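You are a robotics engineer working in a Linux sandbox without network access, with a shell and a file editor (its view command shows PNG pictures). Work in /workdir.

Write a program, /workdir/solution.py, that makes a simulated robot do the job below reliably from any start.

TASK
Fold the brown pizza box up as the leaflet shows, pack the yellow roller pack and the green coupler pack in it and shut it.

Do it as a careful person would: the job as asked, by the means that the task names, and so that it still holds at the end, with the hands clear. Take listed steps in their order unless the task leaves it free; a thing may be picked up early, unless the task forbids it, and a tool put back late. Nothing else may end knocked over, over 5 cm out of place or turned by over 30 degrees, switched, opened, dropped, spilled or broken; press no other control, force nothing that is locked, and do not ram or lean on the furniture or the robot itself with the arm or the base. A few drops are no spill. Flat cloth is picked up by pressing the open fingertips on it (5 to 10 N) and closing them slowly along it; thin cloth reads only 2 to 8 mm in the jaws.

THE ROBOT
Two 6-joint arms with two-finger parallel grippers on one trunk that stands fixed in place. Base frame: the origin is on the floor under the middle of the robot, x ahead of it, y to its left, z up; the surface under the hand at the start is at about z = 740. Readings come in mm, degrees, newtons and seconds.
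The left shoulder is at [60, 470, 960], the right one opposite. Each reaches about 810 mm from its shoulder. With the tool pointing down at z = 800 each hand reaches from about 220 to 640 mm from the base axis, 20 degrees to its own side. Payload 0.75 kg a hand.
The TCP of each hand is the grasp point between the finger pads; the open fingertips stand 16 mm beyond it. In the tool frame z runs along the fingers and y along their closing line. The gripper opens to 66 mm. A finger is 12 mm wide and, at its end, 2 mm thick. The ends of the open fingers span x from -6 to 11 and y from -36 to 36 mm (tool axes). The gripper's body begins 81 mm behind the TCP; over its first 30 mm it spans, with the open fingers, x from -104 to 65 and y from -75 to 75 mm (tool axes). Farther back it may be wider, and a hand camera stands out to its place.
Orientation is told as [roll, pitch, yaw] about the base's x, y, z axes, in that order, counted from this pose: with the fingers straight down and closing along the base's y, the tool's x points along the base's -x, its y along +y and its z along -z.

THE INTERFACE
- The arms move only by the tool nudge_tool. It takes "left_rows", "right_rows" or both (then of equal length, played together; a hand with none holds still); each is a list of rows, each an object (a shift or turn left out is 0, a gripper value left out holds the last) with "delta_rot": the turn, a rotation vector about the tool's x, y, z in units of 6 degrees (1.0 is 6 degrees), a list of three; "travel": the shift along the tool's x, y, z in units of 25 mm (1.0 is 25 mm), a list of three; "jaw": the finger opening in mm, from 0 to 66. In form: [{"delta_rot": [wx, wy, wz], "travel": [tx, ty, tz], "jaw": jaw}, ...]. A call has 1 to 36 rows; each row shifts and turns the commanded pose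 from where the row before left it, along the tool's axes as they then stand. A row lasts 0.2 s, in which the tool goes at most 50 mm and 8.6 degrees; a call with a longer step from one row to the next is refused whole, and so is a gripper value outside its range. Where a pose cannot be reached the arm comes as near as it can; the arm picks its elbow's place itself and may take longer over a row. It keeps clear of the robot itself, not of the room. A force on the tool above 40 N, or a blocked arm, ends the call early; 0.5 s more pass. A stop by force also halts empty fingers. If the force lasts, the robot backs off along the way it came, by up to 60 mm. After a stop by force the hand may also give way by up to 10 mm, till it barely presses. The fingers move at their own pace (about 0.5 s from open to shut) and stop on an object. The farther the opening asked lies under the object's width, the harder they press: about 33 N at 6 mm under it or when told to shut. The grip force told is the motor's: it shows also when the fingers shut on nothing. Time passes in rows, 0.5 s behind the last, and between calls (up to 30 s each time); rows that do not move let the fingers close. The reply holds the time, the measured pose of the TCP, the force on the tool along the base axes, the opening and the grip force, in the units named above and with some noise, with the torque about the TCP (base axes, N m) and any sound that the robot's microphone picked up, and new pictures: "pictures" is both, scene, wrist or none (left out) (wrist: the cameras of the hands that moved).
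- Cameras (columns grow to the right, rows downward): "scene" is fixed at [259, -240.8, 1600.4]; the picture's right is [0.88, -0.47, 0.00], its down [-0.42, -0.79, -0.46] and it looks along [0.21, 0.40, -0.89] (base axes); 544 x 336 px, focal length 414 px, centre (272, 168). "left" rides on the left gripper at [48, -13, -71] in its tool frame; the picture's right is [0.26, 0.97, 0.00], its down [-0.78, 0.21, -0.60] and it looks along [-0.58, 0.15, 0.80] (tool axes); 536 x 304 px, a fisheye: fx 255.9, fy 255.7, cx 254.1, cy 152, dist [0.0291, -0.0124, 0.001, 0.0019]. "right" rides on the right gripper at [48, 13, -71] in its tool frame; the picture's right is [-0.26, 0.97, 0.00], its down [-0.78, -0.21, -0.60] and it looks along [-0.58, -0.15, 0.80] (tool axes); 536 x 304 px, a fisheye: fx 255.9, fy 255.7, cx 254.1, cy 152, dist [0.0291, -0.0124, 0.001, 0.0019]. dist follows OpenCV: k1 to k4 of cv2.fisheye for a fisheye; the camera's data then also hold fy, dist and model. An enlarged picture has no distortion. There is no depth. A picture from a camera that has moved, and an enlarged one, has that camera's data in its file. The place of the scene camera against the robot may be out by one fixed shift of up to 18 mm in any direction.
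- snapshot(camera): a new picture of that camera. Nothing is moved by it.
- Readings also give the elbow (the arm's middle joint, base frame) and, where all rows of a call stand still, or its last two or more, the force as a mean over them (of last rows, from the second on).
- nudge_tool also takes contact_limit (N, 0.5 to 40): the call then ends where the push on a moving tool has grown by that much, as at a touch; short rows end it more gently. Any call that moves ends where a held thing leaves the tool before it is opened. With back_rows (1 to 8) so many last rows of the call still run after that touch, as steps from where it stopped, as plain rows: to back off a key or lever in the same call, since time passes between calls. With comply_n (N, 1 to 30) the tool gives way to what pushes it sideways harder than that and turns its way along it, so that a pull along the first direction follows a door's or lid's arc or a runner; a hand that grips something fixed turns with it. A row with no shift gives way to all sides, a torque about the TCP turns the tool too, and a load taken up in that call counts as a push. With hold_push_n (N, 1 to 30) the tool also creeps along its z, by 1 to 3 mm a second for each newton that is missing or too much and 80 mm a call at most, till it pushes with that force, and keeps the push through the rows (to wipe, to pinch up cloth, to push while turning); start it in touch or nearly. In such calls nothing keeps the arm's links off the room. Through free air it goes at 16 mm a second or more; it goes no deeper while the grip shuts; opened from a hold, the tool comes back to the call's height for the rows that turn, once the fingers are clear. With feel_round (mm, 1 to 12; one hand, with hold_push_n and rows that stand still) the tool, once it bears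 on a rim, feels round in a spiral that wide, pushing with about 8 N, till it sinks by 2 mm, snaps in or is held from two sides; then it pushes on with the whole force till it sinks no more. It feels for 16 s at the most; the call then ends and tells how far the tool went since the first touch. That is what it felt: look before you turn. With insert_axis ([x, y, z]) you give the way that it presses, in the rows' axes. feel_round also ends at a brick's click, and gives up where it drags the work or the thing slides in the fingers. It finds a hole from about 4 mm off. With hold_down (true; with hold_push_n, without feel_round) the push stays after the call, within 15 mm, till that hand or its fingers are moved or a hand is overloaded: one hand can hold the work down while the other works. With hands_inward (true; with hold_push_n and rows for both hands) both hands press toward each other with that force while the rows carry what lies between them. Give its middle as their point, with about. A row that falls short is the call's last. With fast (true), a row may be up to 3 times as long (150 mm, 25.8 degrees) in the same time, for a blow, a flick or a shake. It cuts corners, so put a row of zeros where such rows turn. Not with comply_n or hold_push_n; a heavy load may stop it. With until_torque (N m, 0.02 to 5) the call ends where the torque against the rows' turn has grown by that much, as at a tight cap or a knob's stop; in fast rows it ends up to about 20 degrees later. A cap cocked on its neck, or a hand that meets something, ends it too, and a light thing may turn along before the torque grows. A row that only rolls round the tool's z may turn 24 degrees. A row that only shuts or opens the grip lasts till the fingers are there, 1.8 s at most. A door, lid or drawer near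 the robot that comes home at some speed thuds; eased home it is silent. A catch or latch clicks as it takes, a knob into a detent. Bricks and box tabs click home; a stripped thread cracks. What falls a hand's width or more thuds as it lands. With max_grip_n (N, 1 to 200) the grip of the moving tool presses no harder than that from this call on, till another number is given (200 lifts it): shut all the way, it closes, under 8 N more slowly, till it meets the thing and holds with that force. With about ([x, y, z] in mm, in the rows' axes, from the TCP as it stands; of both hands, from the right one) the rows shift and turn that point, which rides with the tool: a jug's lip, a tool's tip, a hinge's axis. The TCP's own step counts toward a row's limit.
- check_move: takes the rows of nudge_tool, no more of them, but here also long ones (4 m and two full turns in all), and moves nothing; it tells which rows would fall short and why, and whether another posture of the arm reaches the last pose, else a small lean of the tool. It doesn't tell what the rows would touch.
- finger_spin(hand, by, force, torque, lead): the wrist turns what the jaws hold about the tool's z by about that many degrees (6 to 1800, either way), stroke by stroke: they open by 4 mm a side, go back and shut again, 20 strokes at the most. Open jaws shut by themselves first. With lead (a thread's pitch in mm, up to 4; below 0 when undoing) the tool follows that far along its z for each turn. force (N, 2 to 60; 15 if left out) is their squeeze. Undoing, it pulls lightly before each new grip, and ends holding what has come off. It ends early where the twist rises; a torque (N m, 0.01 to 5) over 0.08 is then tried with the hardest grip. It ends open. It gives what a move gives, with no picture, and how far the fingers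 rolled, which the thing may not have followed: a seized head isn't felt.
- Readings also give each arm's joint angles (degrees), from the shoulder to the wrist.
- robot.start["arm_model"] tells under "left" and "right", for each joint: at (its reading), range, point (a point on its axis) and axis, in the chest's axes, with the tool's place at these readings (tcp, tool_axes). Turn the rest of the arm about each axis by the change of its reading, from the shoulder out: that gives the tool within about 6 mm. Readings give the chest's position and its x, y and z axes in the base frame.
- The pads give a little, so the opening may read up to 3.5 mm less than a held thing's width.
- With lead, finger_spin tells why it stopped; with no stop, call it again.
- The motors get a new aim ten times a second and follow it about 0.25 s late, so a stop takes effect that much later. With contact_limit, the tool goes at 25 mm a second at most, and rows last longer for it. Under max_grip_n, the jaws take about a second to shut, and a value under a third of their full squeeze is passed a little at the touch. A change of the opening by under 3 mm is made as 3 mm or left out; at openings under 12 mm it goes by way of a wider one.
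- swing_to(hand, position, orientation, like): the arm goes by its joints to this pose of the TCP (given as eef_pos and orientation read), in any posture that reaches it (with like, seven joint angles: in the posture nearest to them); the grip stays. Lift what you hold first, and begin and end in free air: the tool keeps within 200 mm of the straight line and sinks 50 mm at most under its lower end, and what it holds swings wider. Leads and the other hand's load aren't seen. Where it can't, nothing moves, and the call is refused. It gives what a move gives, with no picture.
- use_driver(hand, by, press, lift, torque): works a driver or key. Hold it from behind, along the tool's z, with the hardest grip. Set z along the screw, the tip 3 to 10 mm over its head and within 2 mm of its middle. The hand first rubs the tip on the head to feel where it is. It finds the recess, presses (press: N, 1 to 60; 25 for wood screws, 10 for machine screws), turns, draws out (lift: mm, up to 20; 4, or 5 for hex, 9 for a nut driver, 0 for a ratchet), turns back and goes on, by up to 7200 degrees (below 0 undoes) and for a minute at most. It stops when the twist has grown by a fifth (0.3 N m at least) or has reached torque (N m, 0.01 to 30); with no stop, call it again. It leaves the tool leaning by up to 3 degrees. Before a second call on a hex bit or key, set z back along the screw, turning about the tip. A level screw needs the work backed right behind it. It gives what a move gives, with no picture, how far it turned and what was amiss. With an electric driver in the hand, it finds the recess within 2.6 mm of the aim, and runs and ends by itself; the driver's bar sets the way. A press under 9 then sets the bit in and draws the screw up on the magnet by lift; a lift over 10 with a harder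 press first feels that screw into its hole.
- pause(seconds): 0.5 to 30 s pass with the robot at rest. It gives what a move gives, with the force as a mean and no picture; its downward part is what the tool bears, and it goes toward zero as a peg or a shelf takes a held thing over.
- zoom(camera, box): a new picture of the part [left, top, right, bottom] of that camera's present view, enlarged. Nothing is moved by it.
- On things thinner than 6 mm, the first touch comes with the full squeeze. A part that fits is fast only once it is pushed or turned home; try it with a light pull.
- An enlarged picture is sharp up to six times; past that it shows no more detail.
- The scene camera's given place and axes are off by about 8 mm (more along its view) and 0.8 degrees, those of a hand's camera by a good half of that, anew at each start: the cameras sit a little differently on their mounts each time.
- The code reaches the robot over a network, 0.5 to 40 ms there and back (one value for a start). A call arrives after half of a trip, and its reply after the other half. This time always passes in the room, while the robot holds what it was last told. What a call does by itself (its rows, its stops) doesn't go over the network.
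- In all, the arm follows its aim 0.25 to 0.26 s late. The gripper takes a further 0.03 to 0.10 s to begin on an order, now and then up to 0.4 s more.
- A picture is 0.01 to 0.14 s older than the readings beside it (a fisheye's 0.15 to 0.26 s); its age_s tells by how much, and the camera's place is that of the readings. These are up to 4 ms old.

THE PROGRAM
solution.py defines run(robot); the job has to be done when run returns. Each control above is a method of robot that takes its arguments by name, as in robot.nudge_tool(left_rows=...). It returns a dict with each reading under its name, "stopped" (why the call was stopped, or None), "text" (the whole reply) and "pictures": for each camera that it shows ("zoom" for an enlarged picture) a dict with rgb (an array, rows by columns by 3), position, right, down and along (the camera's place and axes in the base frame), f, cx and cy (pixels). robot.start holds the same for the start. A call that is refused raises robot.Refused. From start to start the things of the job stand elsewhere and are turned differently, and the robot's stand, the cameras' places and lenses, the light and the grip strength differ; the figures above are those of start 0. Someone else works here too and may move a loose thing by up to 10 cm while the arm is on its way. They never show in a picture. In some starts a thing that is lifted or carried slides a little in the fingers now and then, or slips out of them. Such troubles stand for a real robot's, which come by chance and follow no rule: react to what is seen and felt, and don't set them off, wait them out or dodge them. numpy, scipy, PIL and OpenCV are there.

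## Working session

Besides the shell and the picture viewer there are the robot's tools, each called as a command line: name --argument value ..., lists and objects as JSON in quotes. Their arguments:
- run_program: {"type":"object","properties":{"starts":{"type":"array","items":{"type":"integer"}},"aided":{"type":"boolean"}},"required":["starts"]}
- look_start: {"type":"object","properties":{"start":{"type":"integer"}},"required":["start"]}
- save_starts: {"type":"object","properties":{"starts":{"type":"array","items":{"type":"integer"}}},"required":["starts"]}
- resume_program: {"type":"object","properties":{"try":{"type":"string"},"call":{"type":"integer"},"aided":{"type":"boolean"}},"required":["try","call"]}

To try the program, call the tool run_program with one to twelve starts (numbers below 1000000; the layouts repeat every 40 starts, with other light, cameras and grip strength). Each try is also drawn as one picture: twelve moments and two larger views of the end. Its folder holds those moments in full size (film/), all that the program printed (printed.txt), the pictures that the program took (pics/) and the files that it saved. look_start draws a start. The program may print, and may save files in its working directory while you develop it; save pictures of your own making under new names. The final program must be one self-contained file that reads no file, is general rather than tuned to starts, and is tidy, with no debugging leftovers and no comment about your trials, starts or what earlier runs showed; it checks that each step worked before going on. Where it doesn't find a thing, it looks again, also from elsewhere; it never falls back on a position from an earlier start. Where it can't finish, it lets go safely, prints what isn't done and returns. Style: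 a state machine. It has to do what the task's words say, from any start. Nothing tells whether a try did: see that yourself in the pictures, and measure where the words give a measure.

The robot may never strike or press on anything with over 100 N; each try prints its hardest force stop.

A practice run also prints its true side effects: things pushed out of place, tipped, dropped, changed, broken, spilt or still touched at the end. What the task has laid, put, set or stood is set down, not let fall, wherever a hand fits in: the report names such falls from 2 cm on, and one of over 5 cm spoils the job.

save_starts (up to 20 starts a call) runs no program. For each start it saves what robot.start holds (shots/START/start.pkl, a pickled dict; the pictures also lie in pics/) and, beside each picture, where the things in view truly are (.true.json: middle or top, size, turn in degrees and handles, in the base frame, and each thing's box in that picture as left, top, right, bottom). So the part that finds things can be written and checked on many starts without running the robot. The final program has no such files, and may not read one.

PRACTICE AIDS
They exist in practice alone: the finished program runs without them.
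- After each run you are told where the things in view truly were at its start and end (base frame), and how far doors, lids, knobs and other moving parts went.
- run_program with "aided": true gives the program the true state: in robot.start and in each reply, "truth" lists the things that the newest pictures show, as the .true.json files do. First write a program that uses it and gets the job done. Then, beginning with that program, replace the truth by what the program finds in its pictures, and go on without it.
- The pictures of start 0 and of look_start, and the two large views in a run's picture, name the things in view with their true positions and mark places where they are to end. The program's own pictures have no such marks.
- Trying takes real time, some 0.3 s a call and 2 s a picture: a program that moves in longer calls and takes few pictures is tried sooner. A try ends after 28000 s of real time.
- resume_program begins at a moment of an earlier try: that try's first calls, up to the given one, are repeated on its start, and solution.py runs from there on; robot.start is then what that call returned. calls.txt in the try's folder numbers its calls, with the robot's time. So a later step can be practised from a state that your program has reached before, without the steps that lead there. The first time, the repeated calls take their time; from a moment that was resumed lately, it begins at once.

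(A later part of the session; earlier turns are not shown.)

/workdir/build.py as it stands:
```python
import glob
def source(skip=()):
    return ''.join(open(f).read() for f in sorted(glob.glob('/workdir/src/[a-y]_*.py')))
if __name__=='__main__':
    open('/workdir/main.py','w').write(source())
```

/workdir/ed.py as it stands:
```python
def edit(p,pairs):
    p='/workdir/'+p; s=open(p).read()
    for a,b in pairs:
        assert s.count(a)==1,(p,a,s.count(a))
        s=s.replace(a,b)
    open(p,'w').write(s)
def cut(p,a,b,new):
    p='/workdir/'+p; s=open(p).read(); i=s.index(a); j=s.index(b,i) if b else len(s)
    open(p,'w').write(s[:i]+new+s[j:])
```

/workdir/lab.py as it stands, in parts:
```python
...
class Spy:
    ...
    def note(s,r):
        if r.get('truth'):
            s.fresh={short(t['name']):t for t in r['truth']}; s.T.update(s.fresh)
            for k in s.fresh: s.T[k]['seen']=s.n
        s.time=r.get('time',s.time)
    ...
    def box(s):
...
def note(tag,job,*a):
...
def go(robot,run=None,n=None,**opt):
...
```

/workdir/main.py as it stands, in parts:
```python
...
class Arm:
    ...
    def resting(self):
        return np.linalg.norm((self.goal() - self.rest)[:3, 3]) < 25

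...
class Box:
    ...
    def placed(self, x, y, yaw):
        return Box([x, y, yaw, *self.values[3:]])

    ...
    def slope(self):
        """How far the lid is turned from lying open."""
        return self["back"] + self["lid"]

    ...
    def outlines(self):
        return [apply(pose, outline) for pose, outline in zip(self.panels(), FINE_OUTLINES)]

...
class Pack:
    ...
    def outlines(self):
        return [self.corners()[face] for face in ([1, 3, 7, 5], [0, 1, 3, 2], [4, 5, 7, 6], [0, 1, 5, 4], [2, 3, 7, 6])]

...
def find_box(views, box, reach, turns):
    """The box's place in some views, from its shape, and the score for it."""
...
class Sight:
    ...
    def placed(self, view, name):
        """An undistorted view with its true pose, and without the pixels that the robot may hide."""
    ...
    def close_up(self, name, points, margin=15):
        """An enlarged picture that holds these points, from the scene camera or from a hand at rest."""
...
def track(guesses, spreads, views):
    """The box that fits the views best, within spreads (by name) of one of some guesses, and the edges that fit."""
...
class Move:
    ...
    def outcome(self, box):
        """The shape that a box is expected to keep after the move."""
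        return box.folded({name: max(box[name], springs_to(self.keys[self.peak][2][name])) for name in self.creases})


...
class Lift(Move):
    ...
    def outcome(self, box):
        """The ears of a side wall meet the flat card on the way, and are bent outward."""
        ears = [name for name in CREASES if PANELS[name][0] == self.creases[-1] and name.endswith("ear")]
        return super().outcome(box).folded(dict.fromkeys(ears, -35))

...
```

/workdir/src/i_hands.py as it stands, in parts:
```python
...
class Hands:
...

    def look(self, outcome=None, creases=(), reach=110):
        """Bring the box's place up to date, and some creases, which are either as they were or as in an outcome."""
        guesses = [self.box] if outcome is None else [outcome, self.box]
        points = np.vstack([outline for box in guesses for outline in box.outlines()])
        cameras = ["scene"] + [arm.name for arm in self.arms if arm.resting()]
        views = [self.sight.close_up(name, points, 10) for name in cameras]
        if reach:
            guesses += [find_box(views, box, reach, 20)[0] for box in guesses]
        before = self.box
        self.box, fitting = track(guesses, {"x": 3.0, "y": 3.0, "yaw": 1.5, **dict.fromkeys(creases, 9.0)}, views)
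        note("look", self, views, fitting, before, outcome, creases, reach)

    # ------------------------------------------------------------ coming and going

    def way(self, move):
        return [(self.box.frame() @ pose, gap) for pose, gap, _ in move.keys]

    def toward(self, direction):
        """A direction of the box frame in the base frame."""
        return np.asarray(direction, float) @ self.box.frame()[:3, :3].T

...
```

View /workdir/view/m.png

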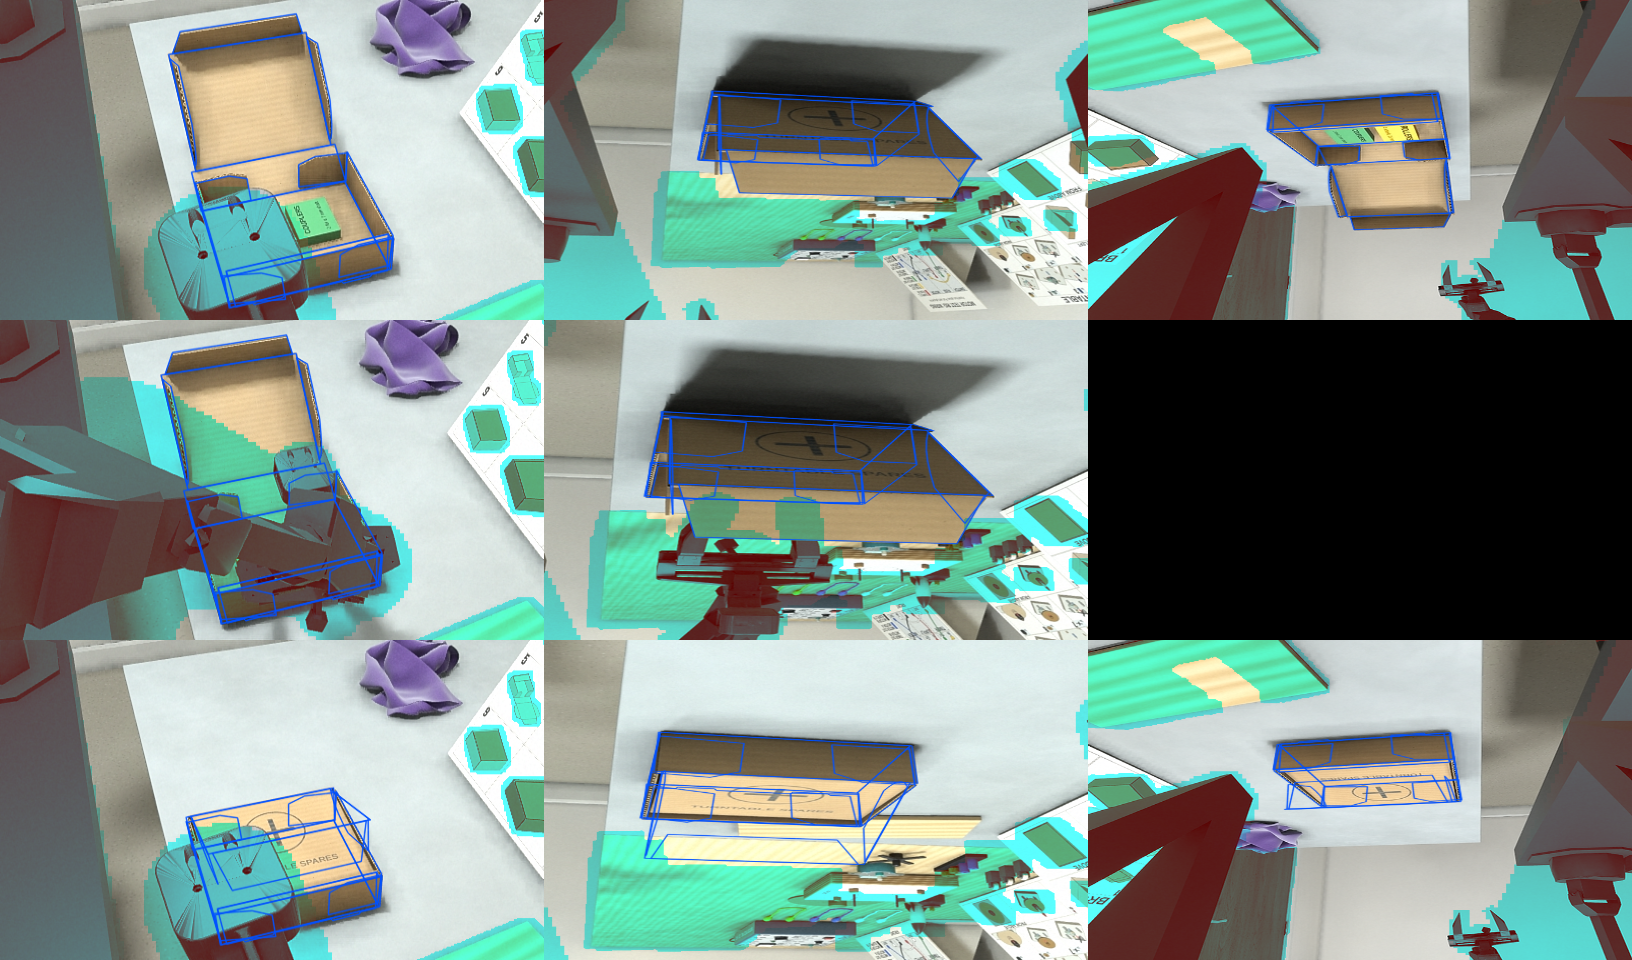

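```bash
cd /workdir; python3 - <<'E'
from ed import *
cut('src/i_hands.py',"    def look(","    # ------------------------------------------------------------ coming",'''    def look(self, outcome=None, creases=(), reach=110):
        """Bring the box's place up to date, and some creases, which are either as they were or as in an outcome."""
        guesses = [self.box] if outcome is None else [outcome, self.box]
        points = np.vstack([outline for box in guesses for outline in box.outlines()])
        cameras = ["scene"] + [arm.name for arm in self.arms if arm.resting()]
        views = [self.sight.close_up(name, points, 10) for name in cameras]
        if reach:
            guesses += [find_box(views, box, reach, 20)[0] for box in guesses]
        creeping = dict.fromkeys(("back", "lid"), 2.0) if self.box.slope() > 15 else {}
        before = self.box
        seen, fitting = track(guesses, {"x": 3.0, "y": 3.0, "yaw": 1.5, **creeping, **dict.fromkeys(creases, 9.0)}, views)
        self.box = seen if len(views) == 3 or creases else self.box.placed(*seen.place)
        note("look", self, views, fitting, before, outcome, creases, reach)

''')
E
cat > solution.py <<'E'
import sys; sys.path.insert(0,'/workdir')
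from lab import *
def run(robot): go(robot,verbose=False,override=False,stop=lambda job,name: max(job.tries.values())>3)
E
python3 -c "import lab"
```

```text
(no output)
```

run_program --starts '[1,2,14,0]' --aided true

```text
start 1: the program ran to its end; ended at 524 s after 301 calls; force stops 0; side effects: none; picture: runs/073_start1/film.png
truly, at the start (base frame, mm): brown pizza box middle [364.0, 103.0, 741.0], turned 28.0 degrees; yellow roller pack middle [415.0, -206.0, 757.0], turned 90.0 degrees; brown pizza box inside top [363.0, 104.0, 743.0], turned 28.0 degrees; green coupler pack middle [305.0, -206.0, 757.0], turned 90.0 degrees; brown pizza box back wall middle [313.0, 198.0, 741.0], turned to -0.0 degrees (shut 90.0, open 0.0); brown pizza box right back ear middle [418.0, 253.0, 741.0], turned to 0.0 degrees (shut 90.0, open 0.0); brown pizza box right side middle [468.0, 158.0, 741.0], turned to -0.0 degrees (shut 90.0, open 0.0); brown pizza box lid middle [265.0, 289.0, 741.0], turned to -0.0 degrees (shut 90.0, open 0.0); brown pizza box right lid wing middle [358.0, 343.0, 741.0], turned to 0.0 degrees (shut 90.0, open 0.0); brown pizza box left back ear middle [209.0, 142.0, 741.0], turned to 0.0 degrees (shut 90.0, open 0.0); brown pizza box front wall middle [415.0, 7.0, 741.0], turned to -0.0 degrees (shut 90.0, open 0.0); brown pizza box left side middle [259.0, 47.0, 741.0], turned to 0.0 degrees (shut 90.0, open 0.0); brown pizza box right front ear middle [518.0, 63.0, 741.0], turned to -0.0 degrees (shut 90.0, open 0.0); brown pizza box wall top middle [429.0, -19.0, 741.0], turned to -0.0 degrees (shut 90.0, open 0.0); small plywood board middle [360.0, -206.0, 744.0], turned 90.0 degrees; brown pizza box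 left lid wing middle [168.0, 242.0, 741.0], turned to 0.0 degrees (shut 90.0, open 0.0)
truly, at the end (base frame, mm): brown pizza box middle [408.0, 118.0, 742.0], turned 41.0 degrees; yellow roller pack middle [415.0, -206.0, 757.0], turned 90.0 degrees; brown pizza box inside top [407.0, 120.0, 743.0], turned 41.0 degrees; green coupler pack middle [305.0, -206.0, 757.0], turned 90.0 degrees; small plywood board middle [360.0, -206.0, 744.0], turned 90.0 degrees; cross coupler middle [545.0, -385.0, 753.0], turned -45.0 degrees; brown pizza box left front ear middle [390.0, -40.0, 742.0], turned to 0.3 degrees (shut 90.0, open 0.0); teal gear motor middle [545.0, -486.0, 758.0], turned -90.0 degrees; nylon spacer middle [640.0, -380.0, 758.0], turned -90.0 degrees; brown pizza box right lid wing middle [347.0, 351.0, 742.0], turned to 0.0 degrees (shut 90.0, open 0.0); brown pizza box lid flap middle [204.0, 351.0, 741.0], turned to 0.0 degrees (shut 90.0, open 0.0); nylon spacer middle [640.0, -410.0, 758.0], turned -90.0 degrees; brown pizza box inner wall middle [518.0, -8.0, 742.0], turned to -0.0 degrees (shut 90.0, open 0.0); brass thumb nut middle [640.0, -440.0, 754.0], turned -90.0 degrees; pin rack middle [640.0, -425.0, 747.0], turned -90.0 degrees; brown pizza box wall top middle [499.0, 15.0, 742.0], turned to -0.0 degrees (shut 90.0, open 0.0)
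truly, parts that move: brown pizza box back wall turns from 90 (shut) to 0 (open) degrees: -0 at the start, -0.5 to -0 on the way, 0 at the end; brown pizza box right back ear turns from 90 (shut) to 0 (open) degrees: 0 at the start, -73.4 to 0 on the way, -37.5 at the end; brown pizza box right side turns from 90 (shut) to 0 (open) degrees: -0 at the start, -0 to 159.5 on the way, 88.6 at the end; brown pizza box lid turns from 90 (shut) to 0 (open) degrees: -0 at the start, -0 to 0.1 on the way, -0 at the end; brown pizza box right lid wing turns from 90 (shut) to 0 (open) degrees: 0 at the start, 0 to 0 on the way, 0 at the end; brown pizza box left back ear turns from 90 (shut) to 0 (open) degrees: 0 at the start, 0 to 0 on the way, 0 at the end; brown pizza box front wall turns from 90 (shut) to 0 (open) degrees: -0 at the start, -0.1 to 0.4 on the way, 0 at the end; brown pizza box left side turns from 90 (shut) to 0 (open) degrees: 0 at the start, 0 to 6.3 on the way, 0.2 at the end

start 2: the program ran to its end; ended at 1756 s after 1065 calls; force stops 0; side effects: none; picture: runs/073_start2/film.png
truly, at the start (base frame, mm): brown pizza box middle [352.0, 41.0, 741.0], turned 34.0 degrees; yellow roller pack middle [337.0, -273.0, 757.0], turned -87.0 degrees; brown pizza box inside top [351.0, 43.0, 743.0], turned 34.0 degrees; green coupler pack middle [447.0, -267.0, 757.0], turned -87.0 degrees; small plywood board middle [392.0, -270.0, 744.0], turned -87.0 degrees; brown pizza box back wall middle [291.0, 131.0, 741.0], turned to -0.0 degrees (shut 90.0, open 0.0); brown pizza box right side middle [450.0, 108.0, 741.0], turned to -0.0 degrees (shut 90.0, open 0.0); brown pizza box left side middle [254.0, -25.0, 741.0], turned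 to 0.0 degrees (shut 90.0, open 0.0); brown pizza box front wall middle [413.0, -48.0, 741.0], turned to -0.0 degrees (shut 90.0, open 0.0); brown pizza box right back ear middle [389.0, 197.0, 741.0], turned to 0.0 degrees (shut 90.0, open 0.0); brown pizza box left back ear middle [194.0, 64.0, 741.0], turned to 0.0 degrees (shut 90.0, open 0.0); brown pizza box left front ear middle [315.0, -114.0, 741.0], turned to -0.0 degrees (shut 90.0, open 0.0); brown pizza box wall top middle [430.0, -73.0, 741.0], turned to -0.0 degrees (shut 90.0, open 0.0); brown pizza box right front ear middle [510.0, 19.0, 741.0], turned to -0.0 degrees (shut 90.0, open 0.0); brown pizza box inner wall middle [446.0, -97.0, 741.0], turned to -0.0 degrees (shut 90.0, open 0.0); brown pizza box lid middle [233.0, 216.0, 741.0], turned to -0.0 degrees (shut 90.0, open 0.0)
truly, at the end (base frame, mm): brown pizza box middle [312.0, 3.0, 741.0], turned -1.0 degrees; yellow roller pack middle [277.0, 11.0, 751.0], turned -91.0 degrees; brown pizza box inside top [312.0, 4.0, 743.0], turned -1.0 degrees; green coupler pack middle [342.0, 9.0, 751.0], turned -90.0 degrees; small plywood board middle [391.0, -270.0, 744.0], turned -87.0 degrees; brown pizza box wall top middle [312.0, -76.0, 795.0], turned to 80.9 degrees (shut 90.0, open 0.0); brown pizza box front wall middle [312.0, -79.0, 768.0], turned to 89.5 degrees (shut 90.0, open 0.0); brown pizza box inner wall middle [312.0, -72.0, 769.0], turned to 98.2 degrees (shut 90.0, open 0.0); brown pizza box lid flap middle [312.0, -67.0, 766.0], turned to 85.1 degrees (shut 90.0, open 0.0); cross coupler middle [495.0, -435.0, 753.0], turned -45.0 degrees; brown pizza box lid middle [312.0, 10.0, 791.0], turned to 94.7 degrees (shut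 90.0, open 0.0); brown pizza box right side middle [404.0, 2.0, 768.0], turned to 89.7 degrees (shut 90.0, open 0.0); brown pizza box right lid wing middle [400.0, 6.0, 771.0], turned to 88.1 degrees (shut 90.0, open 0.0); nylon spacer middle [590.0, -430.0, 758.0], turned -90.0 degrees; teal gear motor middle [495.0, -536.0, 758.0], turned -90.0 degrees; nylon spacer middle [590.0, -460.0, 758.0], turned -90.0 degrees
truly, parts that move: brown pizza box back wall turns from 90 (shut) to 0 (open) degrees: -0 at the start, -10.8 to 90.5 on the way, 87.8 at the end; brown pizza box right side turns from 90 (shut) to 0 (open) degrees: -0 at the start, -0 to 156.4 on the way, 89.7 at the end; brown pizza box left side turns from 90 (shut) to 0 (open) degrees: 0 at the start, 0 to 157.8 on the way, 89.7 at the end; brown pizza box front wall turns from 90 (shut) to 0 (open) degrees: -0 at the start, -0.1 to 90.7 on the way, 89.5 at the end; brown pizza box right back ear turns from 90 (shut) to 0 (open) degrees: 0 at the start, -61.2 to 148.3 on the way, 89.5 at the end; brown pizza box left back ear turns from 90 (shut) to 0 (open) degrees: 0 at the start, -68.1 to 147.3 on the way, 89.5 at the end; brown pizza box left front ear turns from 90 (shut) to 0 (open) degrees: -0 at the start, -68.2 to 147.6 on the way, 89.6 at the end; brown pizza box wall top turns from 90 (shut) to 0 (open) degrees: -0 at the start, -0 to 97.4 on the way, 80.9 at the end
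While rolling the front wall over: the right hand was stopped: stopped in row 2 (right hand): the held thing left the tool; the commanded pose is now the measured one
The box is folded, packed and shut.

start 14: the program ran to its end; ended at 948 s after 556 calls; force stops 0; side effects: none; picture: runs/073_start14/film.png
truly, at the start (base frame, mm): brown pizza box middle [393.0, 133.0, 741.0], turned 35.0 degrees; yellow roller pack middle [335.0, -184.0, 757.0], turned -66.0 degrees; brown pizza box inside top [392.0, 134.0, 743.0], turned 35.0 degrees; green coupler pack middle [436.0, -138.0, 757.0], turned -66.0 degrees; small plywood board middle [385.0, -161.0, 744.0], turned -66.0 degrees; brown pizza box left front ear middle [359.0, -23.0, 741.0], turned to -0.0 degrees (shut 90.0, open 0.0); brown pizza box back wall middle [331.0, 221.0, 741.0], turned to -0.0 degrees (shut 90.0, open 0.0); brown pizza box left side middle [297.0, 65.0, 741.0], turned to 0.0 degrees (shut 90.0, open 0.0); brown pizza box left back ear middle [235.0, 153.0, 741.0], turned to 0.0 degrees (shut 90.0, open 0.0); brown pizza box inner wall middle [490.0, -4.0, 741.0], turned to -0.0 degrees (shut 90.0, open 0.0); brown pizza box wall top middle [473.0, 20.0, 741.0], turned to -0.0 degrees (shut 90.0, open 0.0); brown pizza box front wall middle [455.0, 44.0, 741.0], turned to -0.0 degrees (shut 90.0, open 0.0); brown pizza box lid middle [272.0, 306.0, 741.0], turned to -0.0 degrees (shut 90.0, open 0.0); brown pizza box right side middle [490.0, 201.0, 741.0], turned to -0.0 degrees (shut 90.0, open 0.0); brown pizza box left lid wing middle [182.0, 247.0, 741.0], turned to 0.0 degrees (shut 90.0, open 0.0); brown pizza box right back ear middle [428.0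, 289.0, 741.0], turned to 0.0 degrees (shut 90.0, open 0.0)
truly, at the end (base frame, mm): brown pizza box middle [362.0, 156.0, 742.0], turned -17.0 degrees; yellow roller pack middle [335.0, -184.0, 757.0], turned -66.0 degrees; brown pizza box inside top [363.0, 158.0, 743.0], turned -17.0 degrees; green coupler pack middle [436.0, -138.0, 757.0], turned -66.0 degrees; brown pizza box left lid wing middle [323.0, 393.0, 742.0], turned to 0.2 degrees (shut 90.0, open 0.0); brown pizza box lid flap middle [454.0, 452.0, 742.0], turned to 0.0 degrees (shut 90.0, open 0.0); small plywood board middle [385.0, -161.0, 744.0], turned -66.0 degrees; cross coupler middle [545.0, -335.0, 753.0], turned -45.0 degrees; brown pizza box lid middle [425.0, 358.0, 741.0], turned to 0.0 degrees (shut 90.0, open 0.0); teal gear motor middle [545.0, -436.0, 758.0], turned -90.0 degrees; brown pizza box left back ear middle [327.0, 253.0, 768.0], turned to 84.0 degrees (shut 90.0, open 0.0); nylon spacer middle [640.0, -330.0, 758.0], turned -90.0 degrees
truly, parts that move: brown pizza box left front ear turns from 90 (shut) to 0 (open) degrees: -0 at the start, -50.6 to 147.6 on the way, 84.7 at the end; brown pizza box back wall turns from 90 (shut) to 0 (open) degrees: -0 at the start, -1.1 to 0.3 on the way, 0.2 at the end; brown pizza box left side turns from 90 (shut) to 0 (open) degrees: 0 at the start, 0 to 152.6 on the way, 89.2 at the end; brown pizza box left back ear turns from 90 (shut) to 0 (open) degrees: 0 at the start, -50.6 to 146.1 on the way, 84 at the end; brown pizza box inner wall turns from 90 (shut) to 0 (open) degrees: -0 at the start, -0 to 2 on the way, 0.5 at the end; brown pizza box wall top turns from 90 (shut) to 0 (open) degrees: -0 at the start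, -0.1 to 2.4 on the way, 0.3 at the end; brown pizza box front wall turns from 90 (shut) to 0 (open) degrees: -0 at the start, -0.8 to 4.7 on the way, -0.7 at the end; brown pizza box lid turns from 90 (shut) to 0 (open) degrees: -0 at the start, -0.3 to 0.1 on the way, 0 at the end

start 0: the program ran to its end; ended at 949 s after 543 calls; force stops 0; side effects: none; picture: runs/073_start0/film.png
truly, at the start (base frame, mm): brown pizza box middle [465.0, 232.0, 741.0], turned 10.0 degrees; yellow roller pack middle [537.0, -91.0, 757.0], turned 76.0 degrees; brown pizza box inside top [465.0, 234.0, 743.0], turned 10.0 degrees; green coupler pack middle [431.0, -65.0, 757.0], turned 76.0 degrees; brown pizza box left side middle [349.0, 212.0, 741.0], turned to 0.0 degrees (shut 90.0, open 0.0); brown pizza box back wall middle [446.0, 339.0, 741.0], turned to -0.0 degrees (shut 90.0, open 0.0); brown pizza box left back ear middle [330.0, 318.0, 741.0], turned to 0.0 degrees (shut 90.0, open 0.0); brown pizza box front wall middle [484.0, 126.0, 741.0], turned to -0.0 degrees (shut 90.0, open 0.0); brown pizza box left front ear middle [368.0, 106.0, 741.0], turned to -0.0 degrees (shut 90.0, open 0.0); small plywood board middle [484.0, -78.0, 744.0], turned 76.0 degrees; brown pizza box right side middle [581.0, 253.0, 741.0], turned to 0.0 degrees (shut 90.0, open 0.0); brown pizza box wall top middle [489.0, 96.0, 741.0], turned to -0.0 degrees (shut 90.0, open 0.0); brown pizza box right back ear middle [562.0, 359.0, 741.0], turned to 0.0 degrees (shut 90.0, open 0.0); brown pizza box lid middle [428.0, 440.0, 741.0], turned to 0.0 degrees (shut 90.0, open 0.0); brown pizza box inner wall middle [494.0, 67.0, 741.0], turned to -0.0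 degrees (shut 90.0, open 0.0); brown pizza box left lid wing middle [321.0, 425.0, 741.0], turned to 0.0 degrees (shut 90.0, open 0.0)
truly, at the end (base frame, mm): brown pizza box middle [355.0, 206.0, 742.0], turned 2.0 degrees; yellow roller pack middle [537.0, -97.0, 757.0], turned 79.0 degrees; brown pizza box inside top [355.0, 207.0, 743.0], turned 2.0 degrees; green coupler pack middle [429.0, -76.0, 757.0], turned 79.0 degrees; brown pizza box lid flap middle [346.0, 515.0, 741.0], turned to -0.0 degrees (shut 90.0, open 0.0); brown pizza box left lid wing middle [241.0, 417.0, 742.0], turned to 0.2 degrees (shut 90.0, open 0.0); brown pizza box lid middle [349.0, 417.0, 741.0], turned to 0.0 degrees (shut 90.0, open 0.0); small plywood board middle [483.0, -87.0, 744.0], turned 79.0 degrees; cross coupler middle [595.0, -285.0, 753.0], turned -45.0 degrees; teal gear motor middle [595.0, -386.0, 758.0], turned -90.0 degrees; brown pizza box right lid wing middle [456.0, 423.0, 742.0], turned to 0.0 degrees (shut 90.0, open 0.0); brown pizza box left back ear middle [288.0, 284.0, 770.0], turned to 84.9 degrees (shut 90.0, open 0.0); brown pizza box inner wall middle [360.0, 55.0, 793.0], turned to -0.8 degrees (shut 90.0, open 0.0); brown pizza box back wall middle [352.0, 314.0, 742.0], turned to -0.0 degrees (shut 90.0, open 0.0); nylon spacer middle [690.0, -280.0, 758.0], turned -90.0 degrees; nylon spacer middle [690.0, -310.0, 758.0], turned -90.0 degrees
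truly, parts that move: brown pizza box left side turns from 90 (shut) to 0 (open) degrees: 0 at the start, 0 to 149.3 on the way, 85.2 at the end; brown pizza box back wall turns from 90 (shut) to 0 (open) degrees: -0 at the start, -0.7 to 0.9 on the way, -0 at the end; brown pizza box left back ear turns from 90 (shut) to 0 (open) degrees: 0 at the start, -31.1 to 147.7 on the way, 84.9 at the end; brown pizza box front wall turns from 90 (shut) to 0 (open) degrees: -0 at the start, -5.2 to 90.5 on the way, 37.6 at the end; brown pizza box left front ear turns from 90 (shut) to 0 (open) degrees: -0 at the start, -30.7 to 146.9 on the way, 84.7 at the end; brown pizza box right side turns from 90 (shut) to 0 (open) degrees: 0 at the start, 0 to 158.6 on the way, 82.5 at the end; brown pizza box wall top turns from 90 (shut) to 0 (open) degrees: -0 at the start, -1.2 to 12.4 on the way, -1.2 at the end; brown pizza box right back ear turns from 90 (shut) to 0 (open) degrees: 0 at the start, -69.8 to 148 on the way, 85.1 at the end
```

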